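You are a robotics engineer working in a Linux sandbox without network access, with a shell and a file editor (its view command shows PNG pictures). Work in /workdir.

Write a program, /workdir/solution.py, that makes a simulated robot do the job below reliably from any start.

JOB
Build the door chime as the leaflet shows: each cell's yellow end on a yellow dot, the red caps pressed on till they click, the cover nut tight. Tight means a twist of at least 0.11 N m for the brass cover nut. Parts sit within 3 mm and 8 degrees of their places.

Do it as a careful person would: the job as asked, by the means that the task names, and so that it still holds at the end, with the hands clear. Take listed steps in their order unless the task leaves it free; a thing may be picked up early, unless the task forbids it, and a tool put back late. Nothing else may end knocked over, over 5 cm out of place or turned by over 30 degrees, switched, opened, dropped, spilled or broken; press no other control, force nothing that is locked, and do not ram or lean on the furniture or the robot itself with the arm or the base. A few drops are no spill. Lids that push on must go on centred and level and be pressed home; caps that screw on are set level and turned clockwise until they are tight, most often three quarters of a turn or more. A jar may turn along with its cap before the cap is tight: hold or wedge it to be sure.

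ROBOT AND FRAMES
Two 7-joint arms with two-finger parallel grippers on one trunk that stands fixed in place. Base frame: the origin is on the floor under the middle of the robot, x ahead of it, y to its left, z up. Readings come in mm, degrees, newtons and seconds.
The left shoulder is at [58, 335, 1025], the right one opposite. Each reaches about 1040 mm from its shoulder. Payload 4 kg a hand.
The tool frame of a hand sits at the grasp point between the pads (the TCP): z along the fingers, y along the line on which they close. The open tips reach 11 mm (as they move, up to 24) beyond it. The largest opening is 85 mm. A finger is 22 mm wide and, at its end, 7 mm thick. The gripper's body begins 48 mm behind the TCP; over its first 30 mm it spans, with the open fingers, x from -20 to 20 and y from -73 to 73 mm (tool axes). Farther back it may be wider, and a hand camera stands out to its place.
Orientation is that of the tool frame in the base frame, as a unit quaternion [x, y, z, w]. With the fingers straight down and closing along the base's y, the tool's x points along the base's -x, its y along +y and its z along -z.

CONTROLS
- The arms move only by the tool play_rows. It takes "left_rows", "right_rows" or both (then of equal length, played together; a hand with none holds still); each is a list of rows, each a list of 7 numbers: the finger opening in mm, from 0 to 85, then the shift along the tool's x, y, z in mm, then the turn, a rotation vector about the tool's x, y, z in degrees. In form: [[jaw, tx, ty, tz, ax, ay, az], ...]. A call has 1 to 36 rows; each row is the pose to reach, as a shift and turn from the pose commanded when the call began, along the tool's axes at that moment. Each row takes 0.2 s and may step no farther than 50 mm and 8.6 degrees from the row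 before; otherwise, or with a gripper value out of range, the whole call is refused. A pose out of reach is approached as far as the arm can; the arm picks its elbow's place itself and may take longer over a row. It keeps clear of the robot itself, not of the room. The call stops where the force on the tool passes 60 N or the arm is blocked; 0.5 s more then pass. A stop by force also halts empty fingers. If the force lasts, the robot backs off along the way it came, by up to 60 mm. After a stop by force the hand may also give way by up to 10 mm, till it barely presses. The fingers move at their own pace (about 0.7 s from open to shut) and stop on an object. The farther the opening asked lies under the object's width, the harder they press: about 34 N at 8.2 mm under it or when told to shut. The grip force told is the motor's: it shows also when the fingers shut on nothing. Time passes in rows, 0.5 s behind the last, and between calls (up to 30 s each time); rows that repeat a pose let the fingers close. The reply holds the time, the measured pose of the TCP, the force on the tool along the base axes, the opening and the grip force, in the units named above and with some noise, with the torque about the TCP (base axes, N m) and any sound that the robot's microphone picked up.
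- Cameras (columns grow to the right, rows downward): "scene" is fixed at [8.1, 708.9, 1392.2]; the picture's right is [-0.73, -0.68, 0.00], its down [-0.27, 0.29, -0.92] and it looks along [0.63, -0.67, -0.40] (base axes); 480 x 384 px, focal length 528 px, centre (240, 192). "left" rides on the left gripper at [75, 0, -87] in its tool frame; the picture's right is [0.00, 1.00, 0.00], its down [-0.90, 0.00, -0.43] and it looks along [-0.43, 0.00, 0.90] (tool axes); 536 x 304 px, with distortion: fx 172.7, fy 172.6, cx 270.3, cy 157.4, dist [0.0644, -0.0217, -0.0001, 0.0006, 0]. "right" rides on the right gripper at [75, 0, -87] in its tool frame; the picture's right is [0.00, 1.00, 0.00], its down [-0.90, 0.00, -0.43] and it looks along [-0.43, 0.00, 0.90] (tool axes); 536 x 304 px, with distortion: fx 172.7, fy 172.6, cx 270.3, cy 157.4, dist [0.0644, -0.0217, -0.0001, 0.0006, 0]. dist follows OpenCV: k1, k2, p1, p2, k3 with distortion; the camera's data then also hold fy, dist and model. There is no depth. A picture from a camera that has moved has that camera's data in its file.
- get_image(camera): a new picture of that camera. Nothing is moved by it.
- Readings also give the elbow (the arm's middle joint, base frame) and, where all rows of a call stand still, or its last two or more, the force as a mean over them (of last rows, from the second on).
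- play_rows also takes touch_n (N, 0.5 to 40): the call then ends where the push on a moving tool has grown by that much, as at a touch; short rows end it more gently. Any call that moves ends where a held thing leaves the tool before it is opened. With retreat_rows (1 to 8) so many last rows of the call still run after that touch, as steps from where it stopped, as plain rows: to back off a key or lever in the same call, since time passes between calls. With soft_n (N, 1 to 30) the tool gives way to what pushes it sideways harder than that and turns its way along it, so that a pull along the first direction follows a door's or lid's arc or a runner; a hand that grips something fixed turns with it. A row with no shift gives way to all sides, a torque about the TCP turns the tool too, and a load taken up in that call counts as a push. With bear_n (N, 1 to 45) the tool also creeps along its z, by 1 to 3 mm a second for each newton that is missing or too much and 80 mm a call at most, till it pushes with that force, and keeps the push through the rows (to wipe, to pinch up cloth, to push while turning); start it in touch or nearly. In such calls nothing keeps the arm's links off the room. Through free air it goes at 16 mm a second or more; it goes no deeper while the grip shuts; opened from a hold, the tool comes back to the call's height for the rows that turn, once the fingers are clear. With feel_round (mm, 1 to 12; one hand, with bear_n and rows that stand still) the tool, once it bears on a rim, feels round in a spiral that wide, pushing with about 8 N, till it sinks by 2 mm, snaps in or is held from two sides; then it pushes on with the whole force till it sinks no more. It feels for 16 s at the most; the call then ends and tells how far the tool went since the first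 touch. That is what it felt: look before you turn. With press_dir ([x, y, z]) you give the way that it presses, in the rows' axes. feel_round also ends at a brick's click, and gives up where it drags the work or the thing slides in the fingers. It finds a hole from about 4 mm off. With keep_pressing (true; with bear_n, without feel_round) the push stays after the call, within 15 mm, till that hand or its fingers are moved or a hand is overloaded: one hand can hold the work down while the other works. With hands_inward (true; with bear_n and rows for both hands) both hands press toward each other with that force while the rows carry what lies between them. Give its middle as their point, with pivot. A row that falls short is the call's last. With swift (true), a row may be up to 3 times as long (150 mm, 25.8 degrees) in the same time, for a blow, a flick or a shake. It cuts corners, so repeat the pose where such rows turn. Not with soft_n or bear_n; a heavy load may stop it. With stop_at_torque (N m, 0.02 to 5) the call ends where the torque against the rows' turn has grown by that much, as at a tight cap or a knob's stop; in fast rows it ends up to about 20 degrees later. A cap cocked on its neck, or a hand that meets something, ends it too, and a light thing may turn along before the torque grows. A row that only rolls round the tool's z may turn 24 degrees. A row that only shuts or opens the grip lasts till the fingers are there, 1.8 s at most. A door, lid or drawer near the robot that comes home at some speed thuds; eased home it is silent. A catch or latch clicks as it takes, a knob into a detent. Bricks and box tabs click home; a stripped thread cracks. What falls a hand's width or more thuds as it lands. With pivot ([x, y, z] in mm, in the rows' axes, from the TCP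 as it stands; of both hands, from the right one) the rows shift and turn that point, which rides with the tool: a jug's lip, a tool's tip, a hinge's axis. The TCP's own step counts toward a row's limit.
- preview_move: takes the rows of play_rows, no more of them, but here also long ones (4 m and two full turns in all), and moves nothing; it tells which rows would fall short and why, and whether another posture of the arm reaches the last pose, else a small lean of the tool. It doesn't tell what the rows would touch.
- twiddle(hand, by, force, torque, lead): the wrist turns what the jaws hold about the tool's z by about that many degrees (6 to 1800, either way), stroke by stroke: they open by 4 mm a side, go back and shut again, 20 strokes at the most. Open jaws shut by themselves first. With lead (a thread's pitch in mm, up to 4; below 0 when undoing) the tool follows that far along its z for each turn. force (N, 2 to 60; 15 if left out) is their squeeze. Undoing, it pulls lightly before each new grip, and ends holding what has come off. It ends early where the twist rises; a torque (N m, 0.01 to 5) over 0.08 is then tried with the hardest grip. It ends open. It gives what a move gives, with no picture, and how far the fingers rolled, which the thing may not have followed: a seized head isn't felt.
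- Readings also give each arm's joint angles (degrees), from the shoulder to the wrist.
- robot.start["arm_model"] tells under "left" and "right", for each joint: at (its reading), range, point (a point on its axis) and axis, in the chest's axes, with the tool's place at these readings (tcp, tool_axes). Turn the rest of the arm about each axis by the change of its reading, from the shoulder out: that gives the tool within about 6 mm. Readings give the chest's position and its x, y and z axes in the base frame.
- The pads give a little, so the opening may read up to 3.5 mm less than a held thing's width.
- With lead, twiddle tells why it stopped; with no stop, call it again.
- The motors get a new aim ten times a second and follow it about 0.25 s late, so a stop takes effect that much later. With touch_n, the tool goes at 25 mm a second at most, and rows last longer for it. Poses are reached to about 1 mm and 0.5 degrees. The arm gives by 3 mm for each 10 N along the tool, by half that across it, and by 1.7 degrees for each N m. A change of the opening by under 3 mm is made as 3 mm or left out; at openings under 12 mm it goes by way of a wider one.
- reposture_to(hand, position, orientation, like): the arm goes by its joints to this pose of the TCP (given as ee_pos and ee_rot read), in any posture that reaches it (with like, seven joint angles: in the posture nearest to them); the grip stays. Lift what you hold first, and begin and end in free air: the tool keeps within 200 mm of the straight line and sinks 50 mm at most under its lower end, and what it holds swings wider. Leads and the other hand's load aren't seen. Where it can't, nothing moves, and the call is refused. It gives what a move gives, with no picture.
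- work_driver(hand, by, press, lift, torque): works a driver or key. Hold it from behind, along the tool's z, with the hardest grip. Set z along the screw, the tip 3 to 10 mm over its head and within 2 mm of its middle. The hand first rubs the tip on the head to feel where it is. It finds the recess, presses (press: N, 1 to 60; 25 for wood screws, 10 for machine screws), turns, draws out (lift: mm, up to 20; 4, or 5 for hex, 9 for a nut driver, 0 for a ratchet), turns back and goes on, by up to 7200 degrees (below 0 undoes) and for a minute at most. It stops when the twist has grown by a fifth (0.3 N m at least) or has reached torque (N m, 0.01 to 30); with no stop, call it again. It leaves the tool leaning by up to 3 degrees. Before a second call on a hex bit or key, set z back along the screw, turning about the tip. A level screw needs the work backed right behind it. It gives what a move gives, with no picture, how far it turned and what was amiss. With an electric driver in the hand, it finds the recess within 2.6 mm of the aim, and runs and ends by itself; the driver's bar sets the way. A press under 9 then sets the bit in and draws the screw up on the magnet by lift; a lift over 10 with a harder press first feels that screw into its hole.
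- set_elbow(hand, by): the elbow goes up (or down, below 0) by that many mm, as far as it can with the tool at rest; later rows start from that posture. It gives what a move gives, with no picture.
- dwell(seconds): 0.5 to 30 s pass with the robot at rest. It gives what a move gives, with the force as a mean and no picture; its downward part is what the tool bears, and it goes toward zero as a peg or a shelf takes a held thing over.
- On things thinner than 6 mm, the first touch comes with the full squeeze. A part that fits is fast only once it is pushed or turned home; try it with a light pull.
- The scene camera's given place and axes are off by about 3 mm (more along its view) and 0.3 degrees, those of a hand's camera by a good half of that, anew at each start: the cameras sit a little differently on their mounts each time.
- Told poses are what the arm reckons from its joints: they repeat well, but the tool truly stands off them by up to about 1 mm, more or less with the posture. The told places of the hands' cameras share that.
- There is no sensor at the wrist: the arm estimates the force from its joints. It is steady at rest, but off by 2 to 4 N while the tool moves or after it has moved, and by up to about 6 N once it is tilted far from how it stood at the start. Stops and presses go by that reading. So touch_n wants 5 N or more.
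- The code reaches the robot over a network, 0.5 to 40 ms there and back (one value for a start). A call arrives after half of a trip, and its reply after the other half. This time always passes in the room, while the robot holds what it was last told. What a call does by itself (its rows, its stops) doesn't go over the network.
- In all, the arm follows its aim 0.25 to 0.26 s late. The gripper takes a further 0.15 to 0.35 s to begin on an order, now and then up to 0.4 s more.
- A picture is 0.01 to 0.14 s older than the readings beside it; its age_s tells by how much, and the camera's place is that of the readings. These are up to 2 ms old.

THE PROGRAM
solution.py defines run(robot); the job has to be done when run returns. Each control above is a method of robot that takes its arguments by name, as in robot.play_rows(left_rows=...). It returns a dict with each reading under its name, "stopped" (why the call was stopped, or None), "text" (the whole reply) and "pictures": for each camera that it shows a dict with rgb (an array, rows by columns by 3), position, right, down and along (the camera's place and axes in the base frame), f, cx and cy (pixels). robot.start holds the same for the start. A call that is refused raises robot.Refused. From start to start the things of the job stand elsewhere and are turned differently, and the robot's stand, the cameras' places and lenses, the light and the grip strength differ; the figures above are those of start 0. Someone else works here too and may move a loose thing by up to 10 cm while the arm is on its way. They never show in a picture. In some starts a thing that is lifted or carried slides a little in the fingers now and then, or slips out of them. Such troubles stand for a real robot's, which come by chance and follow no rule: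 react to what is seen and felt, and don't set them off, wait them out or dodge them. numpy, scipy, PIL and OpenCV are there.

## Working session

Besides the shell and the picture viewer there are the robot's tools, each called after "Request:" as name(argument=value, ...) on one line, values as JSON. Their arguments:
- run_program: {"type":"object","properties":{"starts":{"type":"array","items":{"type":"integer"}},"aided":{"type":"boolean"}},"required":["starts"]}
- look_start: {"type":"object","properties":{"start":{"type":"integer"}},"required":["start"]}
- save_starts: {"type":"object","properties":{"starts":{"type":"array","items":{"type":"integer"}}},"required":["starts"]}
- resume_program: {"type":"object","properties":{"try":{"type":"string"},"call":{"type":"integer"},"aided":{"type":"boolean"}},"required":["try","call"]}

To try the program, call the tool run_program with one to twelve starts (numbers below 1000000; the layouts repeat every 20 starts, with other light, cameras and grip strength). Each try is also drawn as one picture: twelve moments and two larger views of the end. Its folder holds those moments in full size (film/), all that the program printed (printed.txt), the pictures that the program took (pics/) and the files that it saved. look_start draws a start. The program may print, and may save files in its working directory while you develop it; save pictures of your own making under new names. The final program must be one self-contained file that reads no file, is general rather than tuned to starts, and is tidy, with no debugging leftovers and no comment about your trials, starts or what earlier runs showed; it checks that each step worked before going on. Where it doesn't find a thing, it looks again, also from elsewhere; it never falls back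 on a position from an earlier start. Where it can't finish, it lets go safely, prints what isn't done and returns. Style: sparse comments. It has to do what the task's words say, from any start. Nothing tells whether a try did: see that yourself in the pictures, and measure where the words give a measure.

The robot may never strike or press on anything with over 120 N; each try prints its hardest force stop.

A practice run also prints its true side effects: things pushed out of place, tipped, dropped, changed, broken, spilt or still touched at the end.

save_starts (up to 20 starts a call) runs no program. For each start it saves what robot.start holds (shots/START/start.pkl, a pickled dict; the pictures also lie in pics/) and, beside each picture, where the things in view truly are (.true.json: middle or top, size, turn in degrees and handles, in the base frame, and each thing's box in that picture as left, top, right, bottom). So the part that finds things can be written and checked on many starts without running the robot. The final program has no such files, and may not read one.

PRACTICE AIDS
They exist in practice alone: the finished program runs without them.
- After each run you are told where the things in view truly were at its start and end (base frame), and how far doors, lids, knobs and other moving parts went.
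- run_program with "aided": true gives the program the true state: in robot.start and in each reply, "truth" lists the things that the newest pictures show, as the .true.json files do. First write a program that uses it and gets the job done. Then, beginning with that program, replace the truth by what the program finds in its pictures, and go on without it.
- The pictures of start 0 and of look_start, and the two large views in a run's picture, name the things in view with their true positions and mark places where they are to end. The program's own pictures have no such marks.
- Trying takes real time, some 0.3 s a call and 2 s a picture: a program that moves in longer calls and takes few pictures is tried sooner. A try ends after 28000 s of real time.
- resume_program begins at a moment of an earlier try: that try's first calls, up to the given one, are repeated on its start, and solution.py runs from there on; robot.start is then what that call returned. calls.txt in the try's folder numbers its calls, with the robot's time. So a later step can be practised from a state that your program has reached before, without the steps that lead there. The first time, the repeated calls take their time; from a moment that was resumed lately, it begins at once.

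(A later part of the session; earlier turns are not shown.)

View /workdir/mine/o30.png

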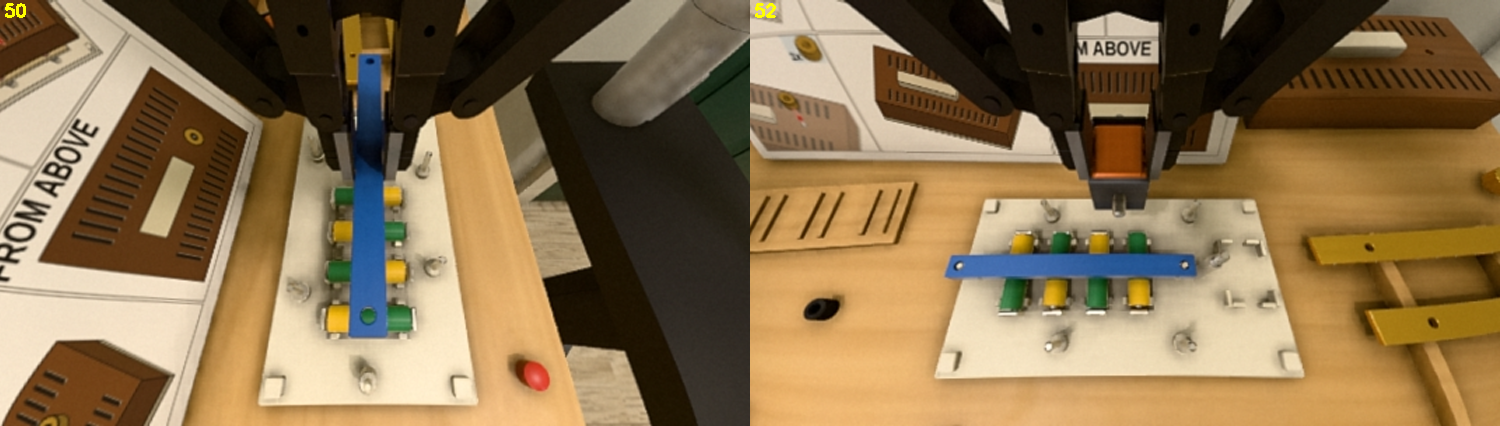

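View /workdir/mine/o39.png

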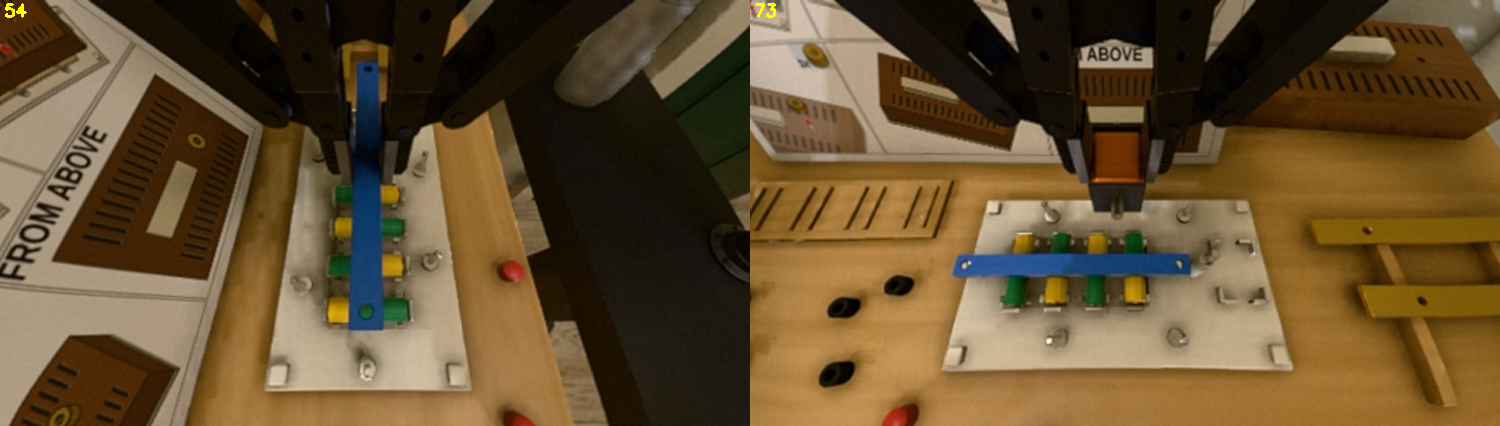

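```bash
cd /workdir && cat src/c_hand.py && grep -n "c7[0-9] \|c8[0-2] " runs/038_start39/log.txt | cut -c1-260 | head -40
```

```text
# ---------------------------------------------------------------- the arms

FLIP = np.diag([-1.0, 1.0, -1.0, 1.0])
REACH, WRIST, TIPS = 722.0, 310.0, 24.0
# The gripper's body and the wrist lie within BULK of these points.
SPINE, BULK = np.array([(0, y, 60) for y in range(-40, 41, 20)] + [(0, 0, z) for z in range(80, 300, 20)]), 50.0


def raised(T, by):
    return pose(z=by) @ T


def posed(coordinates):
    return pose(*coordinates[:3], coordinates[6]) @ twist(np.r_[0, 0, 0, coordinates[3:6]])


def envelope(gap):
    """Points on the outside of a hand: fingers, knuckles, body, wrist and camera."""
    g, t = gap / 2, tip_reach(gap)
    parts = [box(l, 2 * w, z, z) for l in (0, 22) for w, z in ((g, -t), (g + 7, -t), (g + 12, 12 - t))]
    parts += [box(30, 2 * g + 64, 42 - t, 42 - t), box(40, g + 104, 50, 75)]
    parts += [cylinder(90 if z < 300 else 112, z, z)[::4] for z in range(90, 400, 40)]
    parts += [box(40, w, 70, 115, -78) for w in (0, 124)]
    return np.vstack(parts)


class Slipped(Exception):
    pass


class Hand:
    """One arm. Its poses are the TCP's, with z up the fingers and x away from the camera."""

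    def __init__(self, robot, side):
        self.robot, self.side = robot, side
        self.sign = 1 if side == "left" else -1
        self.shoulder = np.array(robot.start["chest position"]) + [58, 335 * self.sign, 0]
        self.clicks = 0
        self.read(robot.start)
        self.aim, self.jaw = self.at, 85.0
        self.mount, self.wood, self.chime = np.zeros(6), None, None
        self.load = self.grip = self.origin = None

    def read(self, reply):
        tool = np.eye(4)
        tool[:3, :3] = Rotation.from_quat(reply[self.side + "_ee_rot"]).as_matrix()
        tool[:3, 3] = reply[self.side + "_ee_pos"]
        self.at = tool @ FLIP
        self.gap = reply[self.side + "_opening"]
        self.squeeze = reply[self.side + "_grasp_force"]
        self.force = np.array(reply[self.side + "_ft_force"])
        self.elbow = np.array(reply[self.side + "_elbow"])
        self.joints = np.array(reply[self.side + "_joint angles"])
        self.clicks += any(line.startswith("heard") and ("snap" in line or "click" in line)
                           for line in reply["text"].splitlines())

    def holds(self, part):
        return (self.squeeze > 2 or self.gap > self.jaw + 3) and -5.5 < self.gap - part.width < part.spare

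    def outline(self):
        """Points on the load, in the hand's frame."""
        length, width, height = self.load.size
        boxes = [box(k * length, j * width, 0, height) for k in (1, 0.7, 0.4, 0.1) for j in (1, 0.6, 0.2)]
        return apply(inv(self.grip), np.vstack(boxes))

    def pinches(self):
        return self.squeeze > 2 and self.gap > 2

    def look(self):
        reply = self.robot.get_image(camera=self.side)
        view = View(reply["pictures"][self.side], self.mount, self.at @ FLIP, self.gap, self.wood)
        keep(self, reply, view)  #D
        return view

    def slack(self, H):
        return REACH - np.linalg.norm(apply(H, [0, 0, WRIST]) - self.shoulder)

    def bearing(self, H):
        return np.degrees(np.arctan2(H[1, 3] - self.shoulder[1], H[0, 3] - self.shoulder[0]))

    def roll(self, H):
        """How far the last joint stands from its outer stop; it goes from about -10 to 335."""
        return wrap(self.sign * (yaw_of(H) - self.bearing(H)) - 160) + 160

    def strain(self, H):
        """A cost for a pose: out of reach, across the trunk, near the wrist's stops."""
        roll, bearing = self.roll(H), np.radians(self.bearing(H))
        wrist_out = H[:2, 2] @ [np.cos(bearing), np.sin(bearing)]
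        steep = max(0, tilt_of(H) - 25) / 30
        return (2 * max(0, -self.slack(raised(H, 25)), self.slack(H) - 400) + max(0, -self.sign * H[1, 3] - 130)
                + 0.5 * max(0, 10 - roll, roll - 320) + 8 * max(0, -5 - roll, roll - 330)
                + steep * max(0, 200 * abs(wrist_out + 0.4) - 30, 60 - roll, roll - 250) + abs(self.coordinates(H)[6]) / 30)

    def facing(self, H, yaw=0.0):
        """An upright pose at H's place, as near to this yaw as the last joint likes."""
        roll = wrap(self.sign * (yaw - self.bearing(H)) - 80) + 80
        return pose(*H[:3, 3], self.bearing(H) + self.sign * max(roll, 30))

    def leaned(self, H):
        """H, leaning outwards about the fingertips as little as brings it within reach."""
        b = np.radians(self.bearing(H))
        axis = H[:3, :3].T @ [np.sin(b), -np.cos(b), 0]
        for angle in np.arange(0, 25, 0.5):
            leaning = H @ pose(z=-TIPS) @ twist(np.r_[0, 0, 0, axis * angle]) @ pose(z=TIPS)
            if self.slack(leaning) >= 0:
                break
        return leaning

    def coordinates(self, H):
        yaw = self.bearing(H) + self.sign * self.roll(H)
        return np.r_[H[:3, 3], untwist(inv(pose(*H[:3, 3], yaw)) @ H)[3:], yaw]

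    def steps(self, start, goals, step):
        """The coordinates of the rows that lead from start through the goals."""
        points = [self.coordinates(start)]
        for goal in goals:
            a, b = points[-1], self.coordinates(goal)
            far, turn = np.linalg.norm((b - a)[:3]), np.linalg.norm((b - a)[3:6]) + abs(b[6] - a[6])
            if far > 0.02 or turn > 0.02 or len(points) == 1:
                points += list(np.linspace(a, b, 1 + int(np.ceil(max(far / step, turn / 8, 1) - 1e-3)))[1:])
        return points

    def move(self, *goals, jaw=None, step=45.0, rest=0, wary=False, **options):
        """Goes through the poses and stays for rest rows; if wary, in short legs that keep the elbow up.

        Returns why it stopped, or None."""
        self.jaw = self.jaw if jaw is None else float(np.clip(jaw, 0, 85))
        points = self.steps(self.aim, goals or [self.aim], step)
        points += points[-1:] * rest
        while len(points) > 1:
            count = int(np.cumprod([abs(p[6] - points[0][6]) < 170 for p in points[1:7 if wary else 37]]).sum())
            way = [posed(p) for p in points[1:count + 1]]
            rows = [[self.jaw, *map(float, untwist(FLIP @ inv(self.aim) @ H @ FLIP))] for H in way]
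            reply = self.robot.play_rows(**{self.side + "_rows": rows}, **options)
            self.read(reply)
            miss = untwist(inv(way[-1]) @ self.at)
            trace(self, way[-1], reply, options)  #D
            if self.load and not self.holds(self.load):
                self.aim, self.load = self.at, None
                raise Slipped("a part slipped out of the fingers")
            if reply["stopped"]:
                self.aim = self.at
                return reply["stopped"]
            if np.linalg.norm(self.force) > 10:
                self.aim = way[-1]
            else:
                self.aim = self.at if np.abs(miss).max() > 2.5 else way[-1] @ twist(miss / 2)
                if np.linalg.norm(miss[:3]) > 15 or np.linalg.norm(miss[3:]) > 8:
                    return "the arm fell short"
            if wary:
                self.raise_elbow()
            points = [self.coordinates(self.aim)] + points[count:] * (count + 1 < len(points))
        return None

    def splay(self):
        """How far the elbow stands out of the upright plane through shoulder and wrist."""
        x, y, _ = apply(self.at, [0, 0, WRIST]) - self.shoulder
        return self.sign * (self.elbow - self.shoulder) @ [-y, x, 0] / np.hypot(x, y)

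    def raise_elbow(self):
        """Keeps the elbow away from the walls."""
        if self.splay() > 45:
            self.follow(self.robot.set_elbow(hand=self.side, by=200))

    def wound_up(self):
        return self.splay() > 110 or np.abs(self.joints[[0, 2, 4]]).max() > 135

    def unwind(self):
        """Brings the joints back to an upright posture, with the tool where it is."""
        tool = self.at @ FLIP
        like = [-self.sign * self.bearing(self.at), 15, 0, 80, 0, 85, 170 - self.roll(self.at)]
        self.follow(self.robot.reposture_to(hand=self.side, position=tool[:3, 3].tolist(), like=list(map(float, like)),
                                            orientation=Rotation.from_matrix(tool[:3, :3]).as_quat().tolist()))

    def follow(self, reply):
        self.read(reply)
        self.aim = self.at
        trace(self, self.aim, reply, "FOLLOW")  #D

    def set_jaw(self, jaw):
        self.load = None
        self.move(jaw=jaw, rest=2)

    def rise(self, by, **options):
        return self.move(self.leaned(raised(self.aim, by)), **options)

    def twiddle(self, by, torque):
        """Turns a nut clockwise. Tells whether the twist rose to the torque."""
        reply = self.robot.twiddle(hand=self.side, by=by, force=15, torque=torque, lead=1.0)
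        self.follow(reply)
        self.jaw = self.gap
        return "rose to the torque" in (reply["stopped"] or "")
```

```bash
cd /workdir && sed -n 1,420p src/d_job.py
```

```text
# ---------------------------------------------------------------- the job

TRANSIT, LANE, EDGE, BACK, WALL = 72.0, 45.0, -135.0, 306.0, 490.0
# Places in the chime's frame, and the hand's pitch, from which the bench is looked over.
OVERVIEWS = {"left": [(-170, -10, 130, 0), (-340, -10, 130, 0), (-420, 130, 170, 25), (-260, 90, 160, 20)],
             "right": [(0, -20, 130, 0), (170, -10, 130, 0), (290, -10, 130, 0), (280, 130, 180, 25),
                       (190, 130, 180, 25)]}
FIXTURES = ([(pose(), (230, 125, PLATE_TOP)), (pose(STUD_X), (10, 10, STUD_TOP))]
            + [(pose(-30, 23.5 * j), (105, 11, 20)) for j in (-1, 1)]
            + [(pose(x, y * j), (10, 10, 14)) for x, y in ((-105.5, 53), (105.5, 53), (78, 18), (102, 18)) for j in (-1, 1)]
            + [(pose(x, y), (8, 8, PIN_TOP)) for x, y in (*PINS, (-102.5, 0), (42.5, 0))])
KIT = {COVER: 1, LONG_BAR: 1, SHORT_BAR: 1, CLAMP: 1, COIL: 1, CELL: 4, CAP: 4, GROMMET: 4, NUT: 1}
# Heights over its seat: where a part first meets the chime, where it counts as in, where it is sent;
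# and the push that it may get.
SEATING = {CELL: (9, 6, -6, 25), CLAMP: (9.5, 2.5, -3, 10), COIL: (8, 2.5, -3, 8), GROMMET: (22, 2.5, -2, 14),
           LONG_BAR: (12, 4, 2, 10), SHORT_BAR: (12, 4, 2, 10), CAP: (8, 4, -3, 14), COVER: (17, 2.5, -3, 12),
           NUT: (5.6, 2.3, -6, 8)}
# How far over its seat a part may stand once it is pressed, and the hardest press that it may get.
PRESSES = {CELL: (1, 38), CLAMP: (1.5, 15), COIL: (1.5, 15), GROMMET: (2, 5), LONG_BAR: (1.5, 12),
           SHORT_BAR: (1.5, 12), CAP: (0.5, 45), COVER: (1.5, 15), NUT: (2.5, -9)}
COVER_SEAT, NUT_SEAT = pose(z=PLATE_TOP), pose(STUD_X, 0, 47)
THREAD, TIGHT = 6.7, 0.17


class Failure(Exception):
    pass


class Blocked(Failure):
    pass


def aligned(T, other):
    """T, or T turned half round, whichever is more like the other pose."""
    return T @ pose(yaw=180 * (T[:3, 0] @ other[:3, 0] < 0))


def distances(points, T, size):
    p = apply(inv(T), points) - [0, 0, size[2] / 2]
    return np.linalg.norm(np.maximum(np.abs(p) - np.divide(size, 2), 0), axis=-1)


class Job:
    def __init__(self, robot):
        self.robot = robot
        self.left, self.right = Hand(robot, "left"), Hand(robot, "right")
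        self.active = self.chime = self.bench = self.sides = None
        self.leaflets, self.racks, self.homes = [], [], {}
        self.random = np.random.default_rng(0)
        self.needed = dict(KIT)
        self.loose = {part: [] for part in KIT}
        self.measured = None
        self.todo, self.built, self.misses, self.laid = [], [], [], []

    # ------------------------------------------------------------ getting about

    def park(self, hand):
        y = 400 if hand is self.left else -330
        if self.chime is not None:
            y = self.chime[1, 3] + (430 if hand is self.left else -310)
        goal = hand.facing(pose(400, y, hand.shoulder[2] + 80), 0 if hand is self.left else -60)
        if hand.chime is None:
            hand.raise_elbow()
            hand.move(goal)
        else:
            self.travel(hand, goal, above=50)

    def use(self, hand):
        if self.active not in (None, hand):
            self.park(self.active)
        self.active = hand

    def cruise(self, hand):
        """The TCP's height over the bench at which fingers and load pass over everything."""
        if not hand.load:
            return TRANSIT + TIPS
        underside = apply(inv(hand.grip), box(*hand.load.size[:2], 0, 0))
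        return TRANSIT + max(TIPS, hand.grip[2, 3], -underside[:, 2].min())

    def unwind(self, hand):
        """Sets the arm's posture right, high over the bench's front."""
        H = pose(430, hand.sign * np.clip(hand.sign * hand.aim[1, 3], 100, 270), hand.shoulder[2] + 90)
        H = hand.facing(H, hand.bearing(H) + hand.sign * hand.roll(hand.aim))
        hand.move(*self.route(hand, H, 50, LANE), touch_n=20)
        if np.linalg.norm(hand.at[:3, 3] - H[:3, 3]) < 60:
            with suppress(self.robot.Refused):
                hand.unwind()

    def route(self, hand, goal, above, lane):
        """Poses that lead to goal above everything on the bench, keeping in front of the leaflet."""
        C = hand.chime if self.bench is None else self.bench
        turn = abs(hand.coordinates(goal)[6] - hand.coordinates(hand.aim)[6])
        if hand.load:
            lane = min(lane, 75 - hand.load.size[0 if turn > 25 else 1] / 2)
        ends = []
        for H in (hand.aim, goal):
            _, v, w = apply(inv(C), H[:3, 3])
            lifted = raised(H, max(0, self.cruise(hand) + above - w))
            # Turning a steeply tilted hand would swing the elbow out.
            turning = lifted if tilt_of(H) < 27 else pose(*lifted[:3, 3], yaw_of(H))
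            ends.append([lifted, pose(*C[:3, 1] * min(0, lane - v)) @ turning])
        way = ends[0] + ends[1][::-1]
        if apart(hand.aim, goal) < 40 and turn < 20 and not above:
            way = [raised(H, max(hand.aim[2, 3], goal[2, 3]) - H[2, 3]) for H in (hand.aim, goal)]
        elif hand.load and hand.load.size[1] < 100:
            way = self.skim(hand, way, above, min(hand.aim[2, 3], goal[2, 3]))
        return [hand.leaned(H) for H in way + [goal]]

    def skim(self, hand, way, above, lowest):
        """The way, lowered to what is needed to carry the load clear: a part that slips should not fall far."""
        way = [posed(p) for p in hand.steps(way[0], way[1:], 25)]
        points = np.array([apply(H, np.vstack([hand.outline(), envelope(hand.gap)])) for H in way])
        bench = [(self.bench, (2000, 2000, 10)), (self.bench @ pose(-600), (420, 600, 50))]
        boxes, drops = self.obstacles() + self.leaflets + bench, np.zeros(len(way))
        for _ in range(6):
            lowered = points - np.outer(drops, [0, 0, 1])[:, None]
            drops += np.maximum(np.min([distances(lowered, *b).min(1) for b in boxes], axis=0) - 15 - above, 0)
        drops = np.clip(ndimage.minimum_filter1d(drops, 3), 0, [max(H[2, 3] - lowest, 0) for H in way])
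        return [raised(H, -drop) for H, drop in zip(way, drops)]

    def wrist_out(self, H):
        """How far the wrist stands towards the side wall."""
        return apply(inv(self.bench) @ H, [0, 0, WRIST])[0]

    def travel(self, hand, goal, above=0, lane=LANE, jaw=None, rest=2):
        hand.raise_elbow()
        wary = self.bench is not None and max(map(self.wrist_out, (hand.aim, goal))) > WALL - 175
        for again in range(3):
            if hand.wound_up() and apart(hand.aim, goal) > 40 or hand.joints[5] < 0 or again == 2:
                self.unwind(hand)
            care = {"touch_n": 15} if again else {}
            if not hand.move(*self.route(hand, goal, above + 40 * bool(again), lane), jaw=jaw, rest=rest,
                             step=32 if hand.load else 45, wary=wary, **care):
                return
        raise Blocked("the hand's way is blocked")

    def obstacles(self, ignore=None):
        boxes = [(self.chime @ T, size) for T, size in FIXTURES]
        things = [(part, self.chime @ seat) for part, seat in self.built]
        things += [(part, T) for part in KIT for T in self.likely(part) if T is not ignore]
        for part, T in things:
            under = T[2, 3] - self.chime[2, 3]
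            shapes = [(T, (230, 125, 39)), (T @ pose(-26), (96, 24, 51))] if part is COVER else [(T, part.size)]
            boxes += [(raised(P, -under), np.add(size, [0, 0, under])) for P, size in shapes]
        return boxes

    def crowding(self, poses, gap, ignore):
        """A cost for each pose of a hand that comes near other things, or near a grip that has just failed."""
        points = np.array([apply(H, envelope(gap)) for H in poses])
        u, v, w = np.moveaxis(apply(inv(self.bench), points), -1, 0)
        cost = 40 * np.maximum(0, -w.min(1)) + 8 * np.maximum(0, np.maximum(u - WALL, v - BACK).max(1))
        for T, (length, width, height) in self.obstacles(ignore):
            if np.linalg.norm(points[:, 0] - T[:3, 3], axis=1).min() < 250:
                cost += 40 * np.maximum(3 - distances(points, T, (length, width, height - 3)).min(1), 0)
        for leaflet in self.leaflets:
            room = distances(points, *leaflet)
            cost += 8 * np.maximum(16 - room.min(1), 0) + 10 * (room == 0).sum(1)
        for miss in self.misses:
            cost += [150 * np.exp(-(apart(H, miss) / 6) ** 2 - (wrap(yaw_of(H) - yaw_of(miss), 180) / 25) ** 2)
                     for H in poses]
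        return cost

    # ------------------------------------------------------------ finding the way round

    def find_chime(self, hand):
        hand.raise_elbow()
        for x, y in ((400, -70), (480, -70), (400, -220), (400, 80)):
            hand.move(hand.facing(pose(x, y, hand.shoulder[2] + 90)), jaw=85, rest=2)
            view = hand.look()
            for z in hand.shoulder[2] - np.array([120, 150, 90, 180]):
                for rough, in candidates(view, PLATE, np.array([x + 80, y, z]), 280):
                    fit = lying([view], PLATE, rough, 8, 30)
                    fit = lying([view], PLATE, fit.pose, 4, 10)
                    if fit.score > 0.7 and fit.support > 60:
                        return aligned(fit.pose, pose(yaw=-90) if self.chime is None else self.chime)
        raise Failure("the chime's base was not found")

    def calibrate(self, hand):
        """Views the base from four sides and feels its height, then fits it and the camera's mount."""
        self.use(hand)
        for again in range(3):
            C = hand.chime = self.find_chime(hand) if again or self.chime is None else self.chime
            views = []
            for k in range(4):
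                self.travel(hand, hand.facing(C @ pose(-30 * hand.sign, 0, 105)) @ pose(yaw=hand.sign * 90 * k), jaw=85)
                views.append(hand.look())
                hand.wood = views[-1].wood
            _, C, score = fit_mount(views, lying(views, PLATE, C, 12, 30).pose)
            log("plate", untwist(inv(hand.chime) @ C), score)  #D
            if score < 0.6:
                continue
            bed = pose(*apply(C, [-30, 0, BED_TOP + TIPS]), yaw_of(hand.aim))
            self.travel(hand, raised(bed, 25), jaw=0)
            self.touch(hand, raised(bed, -20), slack=35)
            mount, C, score = fit_mount(views, raised(C, hand.at[2, 3] - bed[2, 3]))
            hand.rise(60)
            log("mount", hand.side, mount, untwist(C), score)  #D
            if abs(mount[:3]).max() < 12 and score > 0.6:
                hand.mount, hand.chime = mount, C
                return views
        raise Failure("the chime's base could not be measured")

    def touch(self, hand, goal, slack=1e9, force=7, step=10):
        """Moves towards goal until the hand meets something within slack of it."""
        for _ in range(3):
            stopped = hand.move(goal, step=step, touch_n=force)
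            if not stopped or np.linalg.norm(hand.at[:3, 3] - goal[:3, 3]) < slack:
                break
        return stopped

    def read_dots(self, views):
        """Turns the chime's frame so that the dots lie in the cradles, and tells each one's side."""
        def yellow(C):
            return np.array([[np.mean([share(view, "brass", apply(C, cylinder(5, BED_TOP, BED_TOP, x, y)))
                                       for view in views]) for y in (-DOT_Y, DOT_Y)] for x in CRADLES])

        turn = max(pose(), pose(yaw=180), key=lambda T: np.ptp(yellow(self.right.chime @ T), axis=1).sum())
        self.chime = self.right.chime = self.right.chime @ turn
        log("dots", yellow(self.chime).tolist())  #D
        return np.where(yellow(self.chime).argmax(1), 1, -1)

    def overviews(self, hand, shift=0):
        self.use(hand)
        views = []
        for u, v, w, pitch in OVERVIEWS[hand.side]:
            H = hand.facing(self.bench @ pose(u + shift, v, w)) @ pitched(-pitch)
            self.travel(hand, H, jaw=85, lane=130 if hand.aim[2, 3] > H[2, 3] - 55 else LANE)
            views.append(hand.look())
        return views

    def find_leaflets(self, views):
        """Leaning boxes for the leaflets, from the white along their feet."""
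        us, vs = np.arange(-640, 320, 4), np.arange(80, 170, 2)
        grid = apply(self.bench, np.dstack([*np.meshgrid(us, vs), np.zeros((len(vs), len(us)))]))
        white, count = 0, 1e-6
        for view in views:
            colour, seen = view.colours_at(grid)
            seen &= np.linalg.norm(grid - view.eye, axis=2) < 400
            white, count = white + likeness(colour, "white") * seen, count + seen
        white = white / count > 0.4
        foot = int(np.argmax(white[:, us > -300].sum(1) > 50))
        runs = ndimage.label(ndimage.binary_closing(white[max(foot - 4, 0):foot + 5].any(0), np.ones(5)))[0]
        for run, in ndimage.find_objects(runs):
            u0, u1 = us[run][0] - 2, us[run][-1] + 2
            if u1 - u0 > 60:
                T = self.bench @ pose((u0 + u1) / 2, vs[foot] - 3) @ rolled(-23)
                self.leaflets.append((T @ pose(0, 100, -100), (u1 - u0, 200, 400)))
                log("leaflet", u0, u1, vs[foot])  #D

    def likely(self, part):
        return self.loose[part][:self.needed[part]]

    def pages(self):
        return [apply(T, box(length, 0, 100, height, 0, -width / 2)) for T, (length, width, height) in self.leaflets]

    def on_bench(self, T):
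        u, v, _ = apply(inv(self.bench), T[:3, 3])
        return abs(u) < WALL and EDGE + 3 < v < BACK

    def spot(self, view, part, centre, radius):
        """Sightings of loose parts of this kind: those on the bench and on no other known thing."""
        solids = [solids_of(PLATE, self.chime)] + [solids_of(p, self.chime @ T) for p, T in self.built]
        solids += [solids_of(p, T) for p in KIT if p.size[0] > part.size[0] for T in self.likely(p)]
        free = view.without(solids + self.pages())
        fits = []
        for fit in sightings(view, part, centre, radius):
            middle = apply(fit.pose, [[[0, 0, part.size[2] / 2]]])
            ring = apply(fit.pose, cylinder(part.size[0] + 24, 0, 0))
            if free.colours_at(middle)[1].all() and (part.period or share(free, "wood", ring) > 0.5):
                fits.append(fit)
        return [fit for fit in fits if self.on_bench(fit.pose)]

    def survey(self, views, part):
        """Where the views show parts of this kind, the surest first."""
        heaps = []
        for view in views:
            centre = np.r_[apply(view.tool, [-30, 0, 0])[:2], self.chime[2, 3] + part.rest]
            for fit in self.spot(view, part, centre, 240):
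                heap = next((h for h in heaps if apart(h[0].pose, fit.pose) < 12), [])
                if not heap:
                    heaps.append(heap)
                heap.append(fit)

        def trust(heap):
            return sum(fit.score ** 2 for fit in heap)

        heaps = sorted((heap for heap in heaps if trust(heap) > 0.45), key=trust, reverse=True)
        log("stock", part.name, [(np.round(h[0].pose[:2, 3]).tolist(), [round(f.score, 1) for f in h]) for h in heaps])  #D
        return [max(heap, key=lambda fit: fit.support * fit.score).pose for heap in heaps]

    def prepare(self):
        self.park(self.left)
        self.sides = self.read_dots(self.calibrate(self.right))
        self.bench = self.chime
        views = self.overviews(self.right)
        self.calibrate(self.left)
        if apart(self.left.chime, self.chime) > 6:
            self.chime = self.right.chime = raised(self.left.chime, self.chime[2, 3] - self.left.chime[2, 3])
        views += self.overviews(self.left)
        self.find_leaflets(views)
        for part in KIT:
            self.loose[part] = self.survey(views, part)
        self.racks = [(T, (max(p.size[0], 80), 60, 3)) for p in KIT if p.rest for T in self.likely(p)]
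        self.homes = {p: T for p in KIT if p.size[0] > 100 for T in self.likely(p)}
        self.todo = self.steps()

    def search(self, part, shift):
        for hand in sorted((self.left, self.right), key=lambda hand: hand is not self.active):
            self.loose[part] = self.survey(self.overviews(hand, shift), part)
            if self.loose[part]:
                return
        for u in (0, -150, 150, -300, 290):
            if self.recover(part, self.bench @ pose(u + shift, -20)):
                return

    # ------------------------------------------------------------ taking a part

    def plan(self, hand, part, T, seat):
        """The best grip for taking the part from T to its seat, and what it costs."""
        options = []
        for roll, pitch in product((0,) if part.period else (0, 7, -7), (0, 4, 8, 13, -4, -8)):
            grips = [part.grip(yaw, pitch, roll) for yaw in part.turns]
            lean = 2.5 * abs(pitch) + 5 * abs(roll)
            taking = [T @ G for G in grips]
            placing = np.array([hand.strain(self.chime @ seat @ G) for G in grips])
            cost = (self.crowding(taking, part.opening, T) + [hand.strain(H) for H in taking]
                    + (placing if part.period == 360 else placing.min()) + lean)
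            options.append((cost.min() + 4 * (hand is not self.active), grips[cost.argmin()]))
            if cost.min() < lean + 10:
                break
        return min(options, key=lambda option: option[0])

    def fetch(self, part, seat):
        """Takes the handiest loose part of this kind. Returns the hand, or None if the part has gone."""
        _, G, hand, T = min(((*self.plan(hand, part, T, seat), hand, T) for T in self.likely(part)
                             for hand in (self.left, self.right)), key=lambda option: option[0])
        log("plan", part.name, hand.side, _, (inv(self.chime) @ T)[:3, 3], untwist(G))  #D
        TAG[0] = "hover " + part.name  #D
        self.use(hand)
        if part is COVER:
            self.watch(hand, hand.facing(hand.chime))
        self.travel(hand, raised(T @ G, part.size[2] - part.tips + 22), jaw=part.opening)
        now = self.identify(hand.look(), part, T)
        self.loose[part] = [P for P in self.loose[part] if P is not T]
        if now is None:
            self.recover(part, T)
            return None
        if apart(now, T) > 8 or abs(wrap(yaw_of(now) - yaw_of(T))) > 10:
            self.loose[part].insert(0, now)
            return None
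        self.left.clicks = self.right.clicks = 0
        self.misses.append(now @ G)
        self.grasp(hand, part, now, G)
        return hand

    def identify(self, view, part, T):
        """The part that was last seen at T, as it lies now."""
        others = [P for P in self.likely(part) if P is not T]
        for radius in (20, 130):
            fits = [fit for fit in self.spot(view, part, T[:3, 3], radius)
                    if all(apart(fit.pose, P) > 10 for P in others)]
            if not fits and radius == 20:
                fits = [fit for fit in [lying([view], part, T)] if fit.score > 0.6 and shows(view, part, fit.pose)]
            if fits:
                now = max(fits, key=lambda fit: fit.score - apart(fit.pose, T) / 500).pose
                log("seen", untwist(inv(T) @ now), [f.score for f in fits])  #D
                if part.period != 360:
                    turn = wrap(yaw_of(now) - yaw_of(T), part.period) if part.period else 0
                    now = pose(*now[:3, 3], yaw_of(T) + turn)
                return now
        log("not seen")  #D
        return T if T is self.measured else None

    def grasp(self, hand, part, T, G, short=3):
        """Takes the part, if the fingers get down to within so much of where they should be."""
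        goal = hand.leaned(T @ G)
        goal = raised(goal, 0.2 * tilt_of(inv(T @ G) @ goal))
        hand.move(hand.leaned(raised(goal, part.size[2] - part.tips + 4)))
        self.touch(hand, goal, step=10 if short == 3 else 3)
        if hand.at[2, 3] - goal[2, 3] < short:
            hand.set_jaw(part.width - part.squeeze)
        if not hand.holds(part) or hand.jaw > part.width:
            hand.set_jaw(part.opening)
            hand.rise(part.size[2] + 20)
            raise Slipped("the fingers missed a part")
        # The pads centre the part and square it to themselves; a long part keeps most of its roll.
        G = inv(T) @ hand.at @ pose(z=-TIPS)
        turn = pose(yaw=yaw_of(G) - (wrap(yaw_of(G), 180) if part.period else 0))
        x, _, z, roll, pitch, _ = untwist(inv(turn) @ G)
        G = twist([x, 0, z, 0.7 * roll if part.play[3] else 0, pitch, 0]) @ pose(z=TIPS)
        hand.load, hand.origin, hand.grip = part, hand.at, turn @ G if part.period else G
        self.misses.clear()
        hand.rise(12, step=6)

    def lay(self, hand, goal):
        """Sets what the fingers hold down, by touch, with the hand near goal."""
        log("PUT BACK")  #D
        self.travel(hand, raised(goal, 20), above=15)
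        self.touch(hand, raised(goal, -5), slack=12, step=3)
        height = hand.load.size[2] if hand.load else 15
        hand.set_jaw(hand.gap + 12)
        hand.rise(height + 20)

    # ------------------------------------------------------------ getting a dropped part back

    def inspect(self, part, place, radius):
        """Views a place from four sides. Returns the views and the pose of a stray part there, or None."""
        u, v, _ = apply(inv(self.bench), place[:3, 3])
        over = self.bench @ pose(np.clip(u, -380, 300), np.clip(v, -60, LANE), 100 + part.size[0] / 4)
        hand = min((self.left, self.right),
                   key=lambda hand: hand.strain(hand.facing(over)) + 20 * (hand is not self.active))
        self.use(hand)
        kinds = (part, *LOOKALIKES.get(part, ()))
        views = []
        for k in sorted(range(4), reverse=bool(hand.roll(hand.aim) > 170)):
            self.travel(hand, hand.facing(over) @ pose(yaw=hand.sign * 90 * k) @ pose(-15), above=15, jaw=85)
            TAG[0] = "stray " + part.name  #D
            views.append(hand.look())
```

```bash
cd /workdir && sed -n 420,830p src/d_job.py
```

```text
            views.append(hand.look())
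        if abs(u) < 130 and part is not COVER:
            self.track(hand, views[0])
        known = [solids_of(p, self.chime @ seat, 0.5) for p, seat in self.built if p in kinds]
        known += [solids_of(p, T) for p in kinds for T in self.likely(p)]
        views = [view.without(known + self.pages()) for view in views]
        pickle.dump((part.name, views[0].n, known + self.pages(), np.r_[place[:2, 3], hand.chime[2, 3]], radius), open(f"i{views[0].n:03d}.pkl", "wb"))  #D
        found = locate(views, part, np.r_[place[:2, 3], hand.chime[2, 3]], radius)
        return views, next((T for T in found if self.on_bench(T) and self.borne(part, T)), None)

    def borne(self, part, T):
        """Whether a part at T would lie on the bench or against something known."""
        middle = apply(T, [0, 0, part.size[2] / 2])
        nearest = min(distances(middle, *box) for box in self.obstacles() + self.racks)
        return middle[2] - self.chime[2, 3] < max(part.size[1:]) / 2 + 4 or nearest < np.linalg.norm(part.size) / 2 + 10

    def resting(self, views, part, T):
        """The part's pose if it lies at T ready to be taken: upright, on the bench or its rack. Else None."""
        length, _, height = part.size
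        x, y, z = apply(T, [0, 0, height / 2]) - [0, 0, height / 2]
        level = min(self.active.chime[2, 3] + np.array([0, part.rest]), key=lambda level: abs(level - z))
        fit = lying(views, part, pose(x, y, level, yaw_of(T)), 3)
        off_base = distances(solids_of(part, fit.pose, -1), self.chime, (*PLATE.size[:2], 200)).min() > 1
        crowded = self.crowding([fit.pose @ part.grip(yaw, 0) for yaw in part.turns], part.opening, None).min()
        log("resting", z - level, tilt_of(T), T[2, 0] * length / 2, fit.score, off_base, crowded)  #D
        flat = tilt_of(T) < 20 and abs(z - level) < 2.5 + length / 100 and abs(T[2, 0]) * length < 8
        return fit.pose if flat and off_base and crowded < 100 and fit.score > 0.4 else None

    def ways_to_hold(self, part, T):
        """For a part that lies anyhow at T: stand-ins for it, their poses, the turn that rights each, and a cost."""
        length, width, height = part.size
        if part is COVER:
            yield from ((replace(part, grip_x=5 * k), T @ pose(yaw=90 + 90 * k), pose(), 0) for k in (-1, 1))
            return
        roll = roll_of(T)
        c, s = np.abs([np.cos(np.radians(roll)), np.sin(np.radians(roll))])
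        face, across, tall = (width, height)[int(s > c)], width * c + height * s, width * s + height * c
        if part is CELL or not part.period:
            across, tall = face, (height, width)[int(s > c)]
        middle = pose(*apply(T, [0, 0, height / 2]), yaw_of(T))
        middle = middle @ pitched(np.clip(-np.degrees(np.arcsin(T[2, 0])), -20, 20) * bool(part.period))
        tipped = abs(roll) > 45
        for yaw in range(0, 360, 180 if length > 100 else 90 if part.period or s > c else 15):
            P = middle @ pose(0, 0, -tall / 2, yaw)
            shape = replace(part, size=(length, across, tall), width=face, spare=across - face + 2,
                            tips=min(part.tips, tall - 12) if part is COIL else part.tips)
            tip, cost = rolled(28 * tipped * (length > 100) * np.sign(P[:3, 1] @ T[:3, 2])), 40 * tipped
            if yaw % 180 and (part.period or tipped):
                shape = replace(part, size=(across, length, tall), width=length, tips=min(part.tips, 4))
                # Held like this it can be set up: the end on the camera's side will be the top.
                if tipped and (P[:3, 0] @ T[:3, 2] < 0.5 or part not in (CAP, COIL, NUT)):
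                    tip, cost = pitched(73), 0
                elif part.period:
                    cost += 20
            for x in np.arange(-3, 4) * min(shape.size[0] / 8, 20):
                yield replace(shape, grip_x=x), P, tip, cost + 20 * abs(x + 3.5 * (tip[0, 2] > 0)) / shape.size[0]

    def set_down(self, hand, part, tip):
        """The hand's pose that lays its load, tipped like this, where it came from or on a fresh, roomy spot."""
        load, H = hand.outline(), tip @ hand.grip
        H = raised(H, 0.5 - apply(H, np.vstack([load, envelope(hand.load.width)]))[:, 2].min())
        spots = [self.bench @ pose(u, v) for u in range(-300, 220, 25) for v in (-95, -75, -55, -35)]
        goals = [T @ pose(yaw=yaw) @ H for T in spots for yaw in range(0, 360, 18)]
        if part in self.homes:
            goals = [self.homes[part] @ pose(yaw=yaw) @ H for yaw in (0, 180)]
        points = np.array([apply(H, load) for H in goals])
        room = [distances(points, T, size).min(1) for T, size in self.obstacles() + self.racks]
        room = np.min(room + [np.maximum(apply(inv(self.bench), points)[..., 1].min(1) - EDGE, 0) / 2], axis=0)
        costs = 900 / (room + 3) + self.crowding(goals, hand.load.opening, None) + [hand.strain(H) for H in goals]
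        spines = np.array([apply(H, SPINE) for H in goals])
        costs += 5 * np.maximum(BULK - np.min([distances(spines, *b).min(1) for b in self.obstacles()], axis=0), 0)
        costs += np.maximum(list(map(self.wrist_out, goals)), 280) - 280
        costs += [sum(25 * np.exp(-(apart(H, earlier) / 40) ** 2) for earlier in self.laid) for H in goals]
        self.laid.append(goals[costs.argmin()])
        log("release", costs.min(), room[costs.argmin()], untwist(inv(self.bench) @ goals[costs.argmin()])[:3], hand.roll(goals[costs.argmin()]), tilt_of(goals[costs.argmin()]), min(distances(spines[costs.argmin()], *b).min() for b in self.obstacles()))  #D
        return self.laid[-1]

    def retrieve(self, hand, part, T):
        """Picks up a part however it lies and lays it down, turned towards upright."""
        options = []
        for shape, P, tip, cost in self.ways_to_hold(part, T):
            length, _, height = shape.size
            highest = height - 2 if shape.width != part.size[0] or part is not COIL else height / 2 - 6
            if part is CELL and length > 20 or not part.period and tilt_of(T) > 45:
                highest = height / 2 + 2.5
            for tips in np.arange(shape.tips, highest, 1.5):
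                G = replace(shape, tips=tips).grip(0, 15 * (tip[0, 2] > 0))
                H = P @ G
                effort = cost + 3 * (tips - shape.tips) + hand.strain(H) + self.crowding([H], shape.opening - 2, None)[0]
                options.append((effort, replace(shape, tips=tips), P, G, tip, highest - tips + 0.5))
        cost, shape, P, G, tip, short = min(options, key=lambda option: option[0])
        log("RETRIEVE", part.name, cost, shape.width, shape.spare, shape.tips, shape.grip_x, short, tilt_of(tip), untwist(inv(self.chime) @ P))  #D
        if cost > 150 and self.misses:
            self.misses.clear()
            return self.nudge(hand, part, T)
        self.misses.append(P @ G)
        self.travel(hand, raised(P @ G, shape.size[2] - shape.tips + 22), above=15, jaw=shape.opening - 2)
        self.grasp(hand, shape, P, G, short)
        self.lay(hand, self.set_down(hand, part, tip))

    def nudge(self, hand, part, T):
        """Draws a part that cannot be gripped towards more room, with the fingertips on its top."""
        radius = min(part.size[1:]) / 2
        middle = apply(T, [0, 0, part.size[2] / 2])
        starts = [pose(*middle + [0, 0, radius + TIPS], yaw) @ pose(x, y)
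                  for yaw in range(0, 360, 30) for x in (-7, 0, 7) for y in (-4, 0, 4)]
        walls = [(P, size) for P, size in self.obstacles() if P[2, 3] + size[2] > middle[2]]
        options = []
        for angle in np.radians(np.arange(0, 360, 15)):
            way = np.outer([0, 5, 10, 15, 20], [np.cos(angle), np.sin(angle), 0])
            room = np.min([distances(middle + way, *wall) for wall in walls], axis=0)
            costs = sum(self.crowding([pose(*shift) @ H for H in starts], 0, None) for shift in way[::2])
            costs += [hand.strain(H) + 3 * apart(H, pose(*middle)) for H in starts]
            cost = costs.min() + 1000 * np.sum(1 / (room + 1)) + self.random.uniform(0, 30)
            options.append((cost, starts[costs.argmin()], way[-1]))
        _, H, shift = min(options, key=lambda option: option[0])
        log("NUDGE", _, untwist(inv(self.chime) @ H), self.chime[:3, :3].T @ shift)  #D
        self.travel(hand, raised(H, 20), above=15, jaw=0)
        self.touch(hand, raised(H, -5), slack=12, force=5, step=2)
        hand.move(raised(hand.aim, -2), pose(*shift) @ raised(hand.aim, -2), step=3, touch_n=20)
        hand.rise(25)

    def seat_under(self, part, T):
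        """The open seat that a part at T has gone into, if any."""
        deep = 6 if part is CELL else SEATING[part][0] - 1
        for seat in (seat for p, seat in self.todo if p is part):
            off = inv(self.chime @ seat) @ T
            turn = wrap(yaw_of(off), part.period) if part.period else 0
            if apart(off, pose()) < 4 and off[2, 3] < deep and tilt_of(off) < 15 and abs(turn) < 10:
                return seat
        return None

    def recover(self, part, place):
        """Looks for a stray part around a place and sees to it that it lies well. Tells whether there was one."""
        radius, self.laid = 170, []
        for _ in range(14):
            with suppress(Slipped, Blocked):
                if self.active.pinches():
                    self.lay(self.active, self.active.origin)
                    place = self.active.at
                views, T = self.inspect(part, place, radius)
                if T is None:
                    return False
                if apart(T, place) > 60:
                    place, radius = T, 60
                    continue
                self.measured = self.resting(views, part, T)
                if self.measured is not None:
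                    self.loose[part].insert(0, self.measured)
                    return True
                seat = self.seat_under(part, T)
                if seat is not None and self.press(self.active, part, seat):
                    return True
                if part is CELL and self.seat_under(part, T @ pose(yaw=180)) is not None:
                    raise Failure("a cell is stuck in a cradle the wrong way round")
                self.retrieve(self.active, part, T)
            place, radius = self.active.at, 170
        raise Failure(f"a {part.name} lies where it cannot be got at")

    # ------------------------------------------------------------ putting it in

    def track(self, hand, view):
        """Follows the base, which stands loose. Returns how far it has moved, None if it is not seen."""
        carried = [solids_of(hand.load, hand.at @ inv(hand.grip))] if hand.load else []

        def measure(C):
            if not self.needed[COVER]:
                return lying([view.without(carried)], COVER, C @ COVER_SEAT, 5, 1)
            solids = [solids_of(part, C @ T) for part, T in self.built]
            return Fit([view.without(solids + carried)], PLATE.shape, C, [3, 3, 0, 0, 0, 1.5], 7)

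        fit = measure(hand.chime)
        log("chime", untwist(inv(hand.chime) @ fit.pose)[[0, 1, 5]], fit.score, fit.support, fit.sigma[[0, 1, 5]])  #D
        if fit.score < 0.6:
            rough = candidates(view.without(carried), PLATE, hand.chime[:3, 3], 130)
            fit = max([fit] + [measure(measure(aligned(T, hand.chime)).pose) for T, in rough], key=lambda f: f.score)
        if fit.score < 0.6 or fit.sigma[:2].max() > 0.4:
            return None
        x, y, _, _, _, yaw = untwist(inv(hand.chime) @ fit.pose)
        for owner in (self, self.left, self.right):
            owner.chime = owner.chime @ pose(x, y, 0, yaw)
        return np.hypot(x, y) + abs(yaw)

    def watch(self, hand, H):
        """Looks at the base from over its middle, with the hand turned like H."""
        if hand.load is COVER:
            self.travel(hand, raised(H, 55))
            TAG[0] = "offer cover"  #D
            return hand.look()
        yaw = yaw_of(inv(hand.chime) @ H)
        height = max(100, self.cruise(hand))
        for reach, up in ((40, 0), (40, 0), (20, 30), (0, 60), (40, 0)):
            self.travel(hand, hand.chime @ pose(0, reach * np.sin(np.radians(yaw)), height + up, yaw))
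            TAG[0] = "offer " + (hand.load.name if hand.load else "")  #D
            view = hand.look()
            moved = self.track(hand, view)
            if moved is not None and moved < 10:
                return view
        raise Failure("the chime's base went out of sight")

    def check_grip(self, hand, view):
        """Measures how the part sits in the fingers. Tells whether that is still known well."""
        part, T = hand.load, hand.at @ inv(hand.grip)
        fit = Fit([view], part.held or part.shape, T, part.play, 4)
        shift = untwist(inv(T) @ fit.pose)
        log("held", shift, fit.score, fit.support, fit.sigma, shows(view, part, fit.pose))  #D
        plain = fit.support > 100 and fit.score > 0.6
        likely = fit.score > 0.3 and shows(view, part, fit.pose) and abs(shift).max() < (5 if part.period else 2)
        if plain or likely:
            hand.grip = inv(fit.pose) @ hand.at
        return plain or likely

    def approach(self, hand, goal, entry):
        """Comes down in short steps, each of which corrects the last one's error."""
        over = raised(goal, entry + 9)
        hand.move(raised(over, max(0, hand.aim[2, 3] - over[2, 3])), over)
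        for height in (6, 3.5, 1.5):
            hand.move(raised(goal, entry + height), step=3, rest=1)

    def tuck(self, hand, goal, seat):
        """Dips a cell's flat end into its cradle, draws it against the wall there and levels the cell."""
        end = hand.chime @ seat @ pose(-CELL.size[0] / 2)

        def at(shift, height, lean):
            return end @ twist([-shift, 0, height, 0, -lean, 0]) @ inv(end) @ goal

        self.approach(hand, at(-2, 0, 7), 9)
        hand.move(at(-2, 6, 7), step=2)
        if hand.at[2, 3] - at(-2, 6, 7)[2, 3] > 1.3:
            return None
        hand.move(at(1, 6, 7), at(1.3, 6.2, 3.5), at(1.6, 6.4, 0), at(2, 3, 0), step=1.2)
        return at(2, 0, 0)

    def lower(self, hand, goal):
        """Lowers the part, working it past an edge in small circles. Tells whether it went in."""
        _, inside, depth, push = SEATING[hand.load]
        k = np.arange(1, 25)
        circles = np.interp(k, [0, 4, 20, 24], [0, 1, 1.8, 0]) * np.exp(1j * k * np.pi / 4)
        for again in range(3):
            if again:
                hand.move(*(pose(c.real, c.imag, height - 1.5 - n / 10) @ goal @ pose(yaw=0.5 * abs(c) * np.sin(2 * n))
                            for n, c in zip(k, circles)))
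            hand.move(raised(goal, depth), step=2, touch_n=push)
            height = hand.at[2, 3] - goal[2, 3]
            log("DOWN" if height < inside else "STALL", hand.load.name, again, hand.chime[:3, :3].T @ (hand.at[:3, 3] - goal[:3, 3]), hand.force)  #D
            if height < inside:
                hand.move(hand.at)
                return True
        return False

    def turned(self, hand, seat):
        """Of the ways round in which the held part fits its seat, the easiest for the hand."""
        yaws = {360: (0,), 180: (0, 180), 0: (90, 75, 105, 60, 120, -90)}[hand.load.period]

        def effort(S):
            H = hand.chime @ S @ hand.grip
            return hand.strain(H) + bool(hand.load.period) * abs(wrap(yaw_of(H) - yaw_of(hand.aim))) / 10

        return min((seat @ pose(yaw=yaw) for yaw in yaws), key=effort)

    def insert(self, hand, seat):
        """Brings the held part into its seat, and tells whether it went in."""
        entry = SEATING[hand.load][0]
        seat = self.turned(hand, seat)
        for _ in range(3):
            if not self.check_grip(hand, self.watch(hand, hand.chime @ seat @ hand.grip)):
                break
            goal = hand.chime @ seat @ hand.grip
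            goal = hand.chime @ pose(*OFF.get(hand.load.name, lambda: (0, 0))()) @ inv(hand.chime) @ goal  #D
            if hand.load is CELL:
                # Its cradle grips it, so once it is in there it cannot be lifted without the base.
                tucked = self.tuck(hand, goal, seat)
                if tucked is not None:
                    hand.move(raised(tucked, -6), step=2, touch_n=25)
                    log("DOWN cell", hand.chime[:3, :3].T @ (hand.at[:3, 3] - tucked[:3, 3]), hand.force)  #D
                    hand.move(hand.at)
                    return True
            else:
                self.approach(hand, goal, entry)
                if self.lower(hand, goal):
                    return True
            TAG[0] = "stall"; hand.look()  #D
            hand.rise(entry + 5 + goal[2, 3] - hand.aim[2, 3], step=3)
        return False

    def push_home(self, hand, part, seat):
        """Presses on the part until it is down or clicks. Returns how far it then stands over its seat."""
        force = PRESSES[part][1]
        top = apply(hand.chime @ seat, [part.grip_x, 0, part.size[2]])
        over = hand.leaned(pose(*top + [0, 0, TIPS + 16], yaw_of(hand.aim)))
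        self.travel(hand, over, jaw=8 if part is GROMMET else 0, rest=4)
        hand.move(raised(over, -23), step=2.5, touch_n=8)
        for pushed in range(0, 49, 6):
            height = apply(hand.at, [0, 0, -TIPS])[2] - 0.15 * tilt_of(over) - top[2]
            log("PRESSED", part.name, pushed, height, hand.force, hand.clicks)  #D
            down = hand.clicks or height < -2.5 if part is CAP else height < 0.1
            if down or hand.force[2] > force or pushed == 48 or hand.move(raised(hand.aim, -6), step=3, rest=1):
                break
        if hand.pinches():
            hand.set_jaw(18)
        hand.rise(pushed + 16 - min(height, 0), step=10)
        return height

    def press(self, hand, part, seat):
        """Presses a part home and ticks its step off. Tells whether it went home."""
        for _ in range(3):
            height = self.push_home(hand, part, seat)
            if abs(height + 1) < PRESSES[part][0] + 1 or part is CAP and hand.clicks:
                self.needed[part] -= 1
                self.built.append((part, seat))
                self.todo = [step for step in self.todo if step[1] is not seat]
                return True
            if part not in (CELL, CAP) or height < -2.5:
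                break
            self.watch(hand, hand.aim)
        log("NOT HOME", height)  #D
        if part in (CELL, CAP) and -2.5 < height < 5:
            # Partly in, it would lift the base with it if it were taken out.
            raise Failure(f"a {part.name} could not be pressed home")
        return False

    def attempt(self, part, seat):
        with suppress(Slipped):
            hand = self.fetch(part, seat)
            if hand is None:
                return
            if self.insert(hand, seat):
                hand.set_jaw(part.width + (4 if part.period else 8))
                hand.move(raised(hand.aim, 8), hand.leaned(raised(hand.aim, part.size[2] - part.tips + 16)), step=8)
                if self.press(hand, part, seat):
                    return
        log("SLIPPED" if not self.active.load else "NOT IN", part.name)  #D
        self.recover(part, self.active.at)

    def install(self, part, seat):
        """Keeps at it until one more part of this kind is in."""
        count, shifts = self.needed[part], [-60, 60, 0]
        for _ in range(16):
            if self.loose[part]:
                self.attempt(part, seat)
            elif shifts:
                self.search(part, shifts.pop())
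            if self.needed[part] < count:
                return
        raise Failure(f"the {part.name} did not go into its place" if self.loose[part] else f"no {part.name} was found")

    # ------------------------------------------------------------ the steps

    def tighten(self, hand):
        yaw = hand.bearing(hand.aim) + hand.sign * (150 + 50 * hand.sign)
        height = THREAD
        for _ in range(8):
            self.travel(hand, pose(*apply(hand.chime @ NUT_SEAT, [0, 0, 55]), yaw), jaw=32)
            TAG[0] = "nut"  #D
            self.track(hand, hand.look())
            goal = pose(*apply(hand.chime @ NUT_SEAT, [0, 0, NUT.tips + TIPS]), yaw)
            self.approach(hand, raised(goal, height), 10)
            self.touch(hand, raised(goal, height), step=3)
            tight = hand.twiddle(720, TIGHT)
            height = float(np.clip(hand.at[2, 3] - goal[2, 3], 1, THREAD))
            hand.move(raised(hand.aim, 24), jaw=32, step=8)
            if tight:
                height = self.push_home(hand, NUT, NUT_SEAT)
                TAG[0] = "tight"; hand.move(raised(hand.aim, 10), jaw=32, rest=3); self.track(hand, hand.look())  #D
                if abs(height) < 2:
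                    return
        raise Failure("the nut is not tight")

    def steps(self):
        """The parts and their seats, in the leaflet's order."""
        return ([(CELL, pose(x, 0, BED_TOP, 90 * side)) for x, side in zip(CRADLES, self.sides)]
                + [(CLAMP, pose(-30, 0, 26)), (COIL, pose(90, 0, PLATE_TOP, 90))]
                + [(GROMMET, pose(x, y, COLLAR_TOP)) for x, y in PINS]
                + [(LONG_BAR, pose(0, 45, 24)), (SHORT_BAR, pose(0, -45, 24))]
                + [(CAP, pose(x, y, 28)) for x, y in PINS]
                + [(COVER, COVER_SEAT), (NUT, raised(NUT_SEAT, THREAD))])

    def build(self):
        if not restore(self):  #D
            self.prepare()  #F
        while self.todo:
            log("STEP", self.todo[0][0].name); dump(self, 1)  #D
            self.install(*self.todo[0])
        self.tighten(self.active)

    def finish(self):
        hand = self.active or self.right
        if hand.load:
            self.lay(hand, hand.origin)
        if hand.chime is not None:
            self.park(hand)


def run(robot):
    job = Job(robot)
    try:
        job.build()
        print("The chime is built.")
    except (Failure, Slipped, robot.Refused) as trouble:
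        undone = [f"fit {count} x {part.name}" for part, count in job.needed.items() if count]
        print(f"Stopped: {trouble}. Not done: {', '.join(undone + ['tighten the nut'])}.")
    try:
        job.finish()
    except (Failure, Slipped, robot.Refused) as trouble:
        print(f"The hand could not be put aside: {trouble}.")
```

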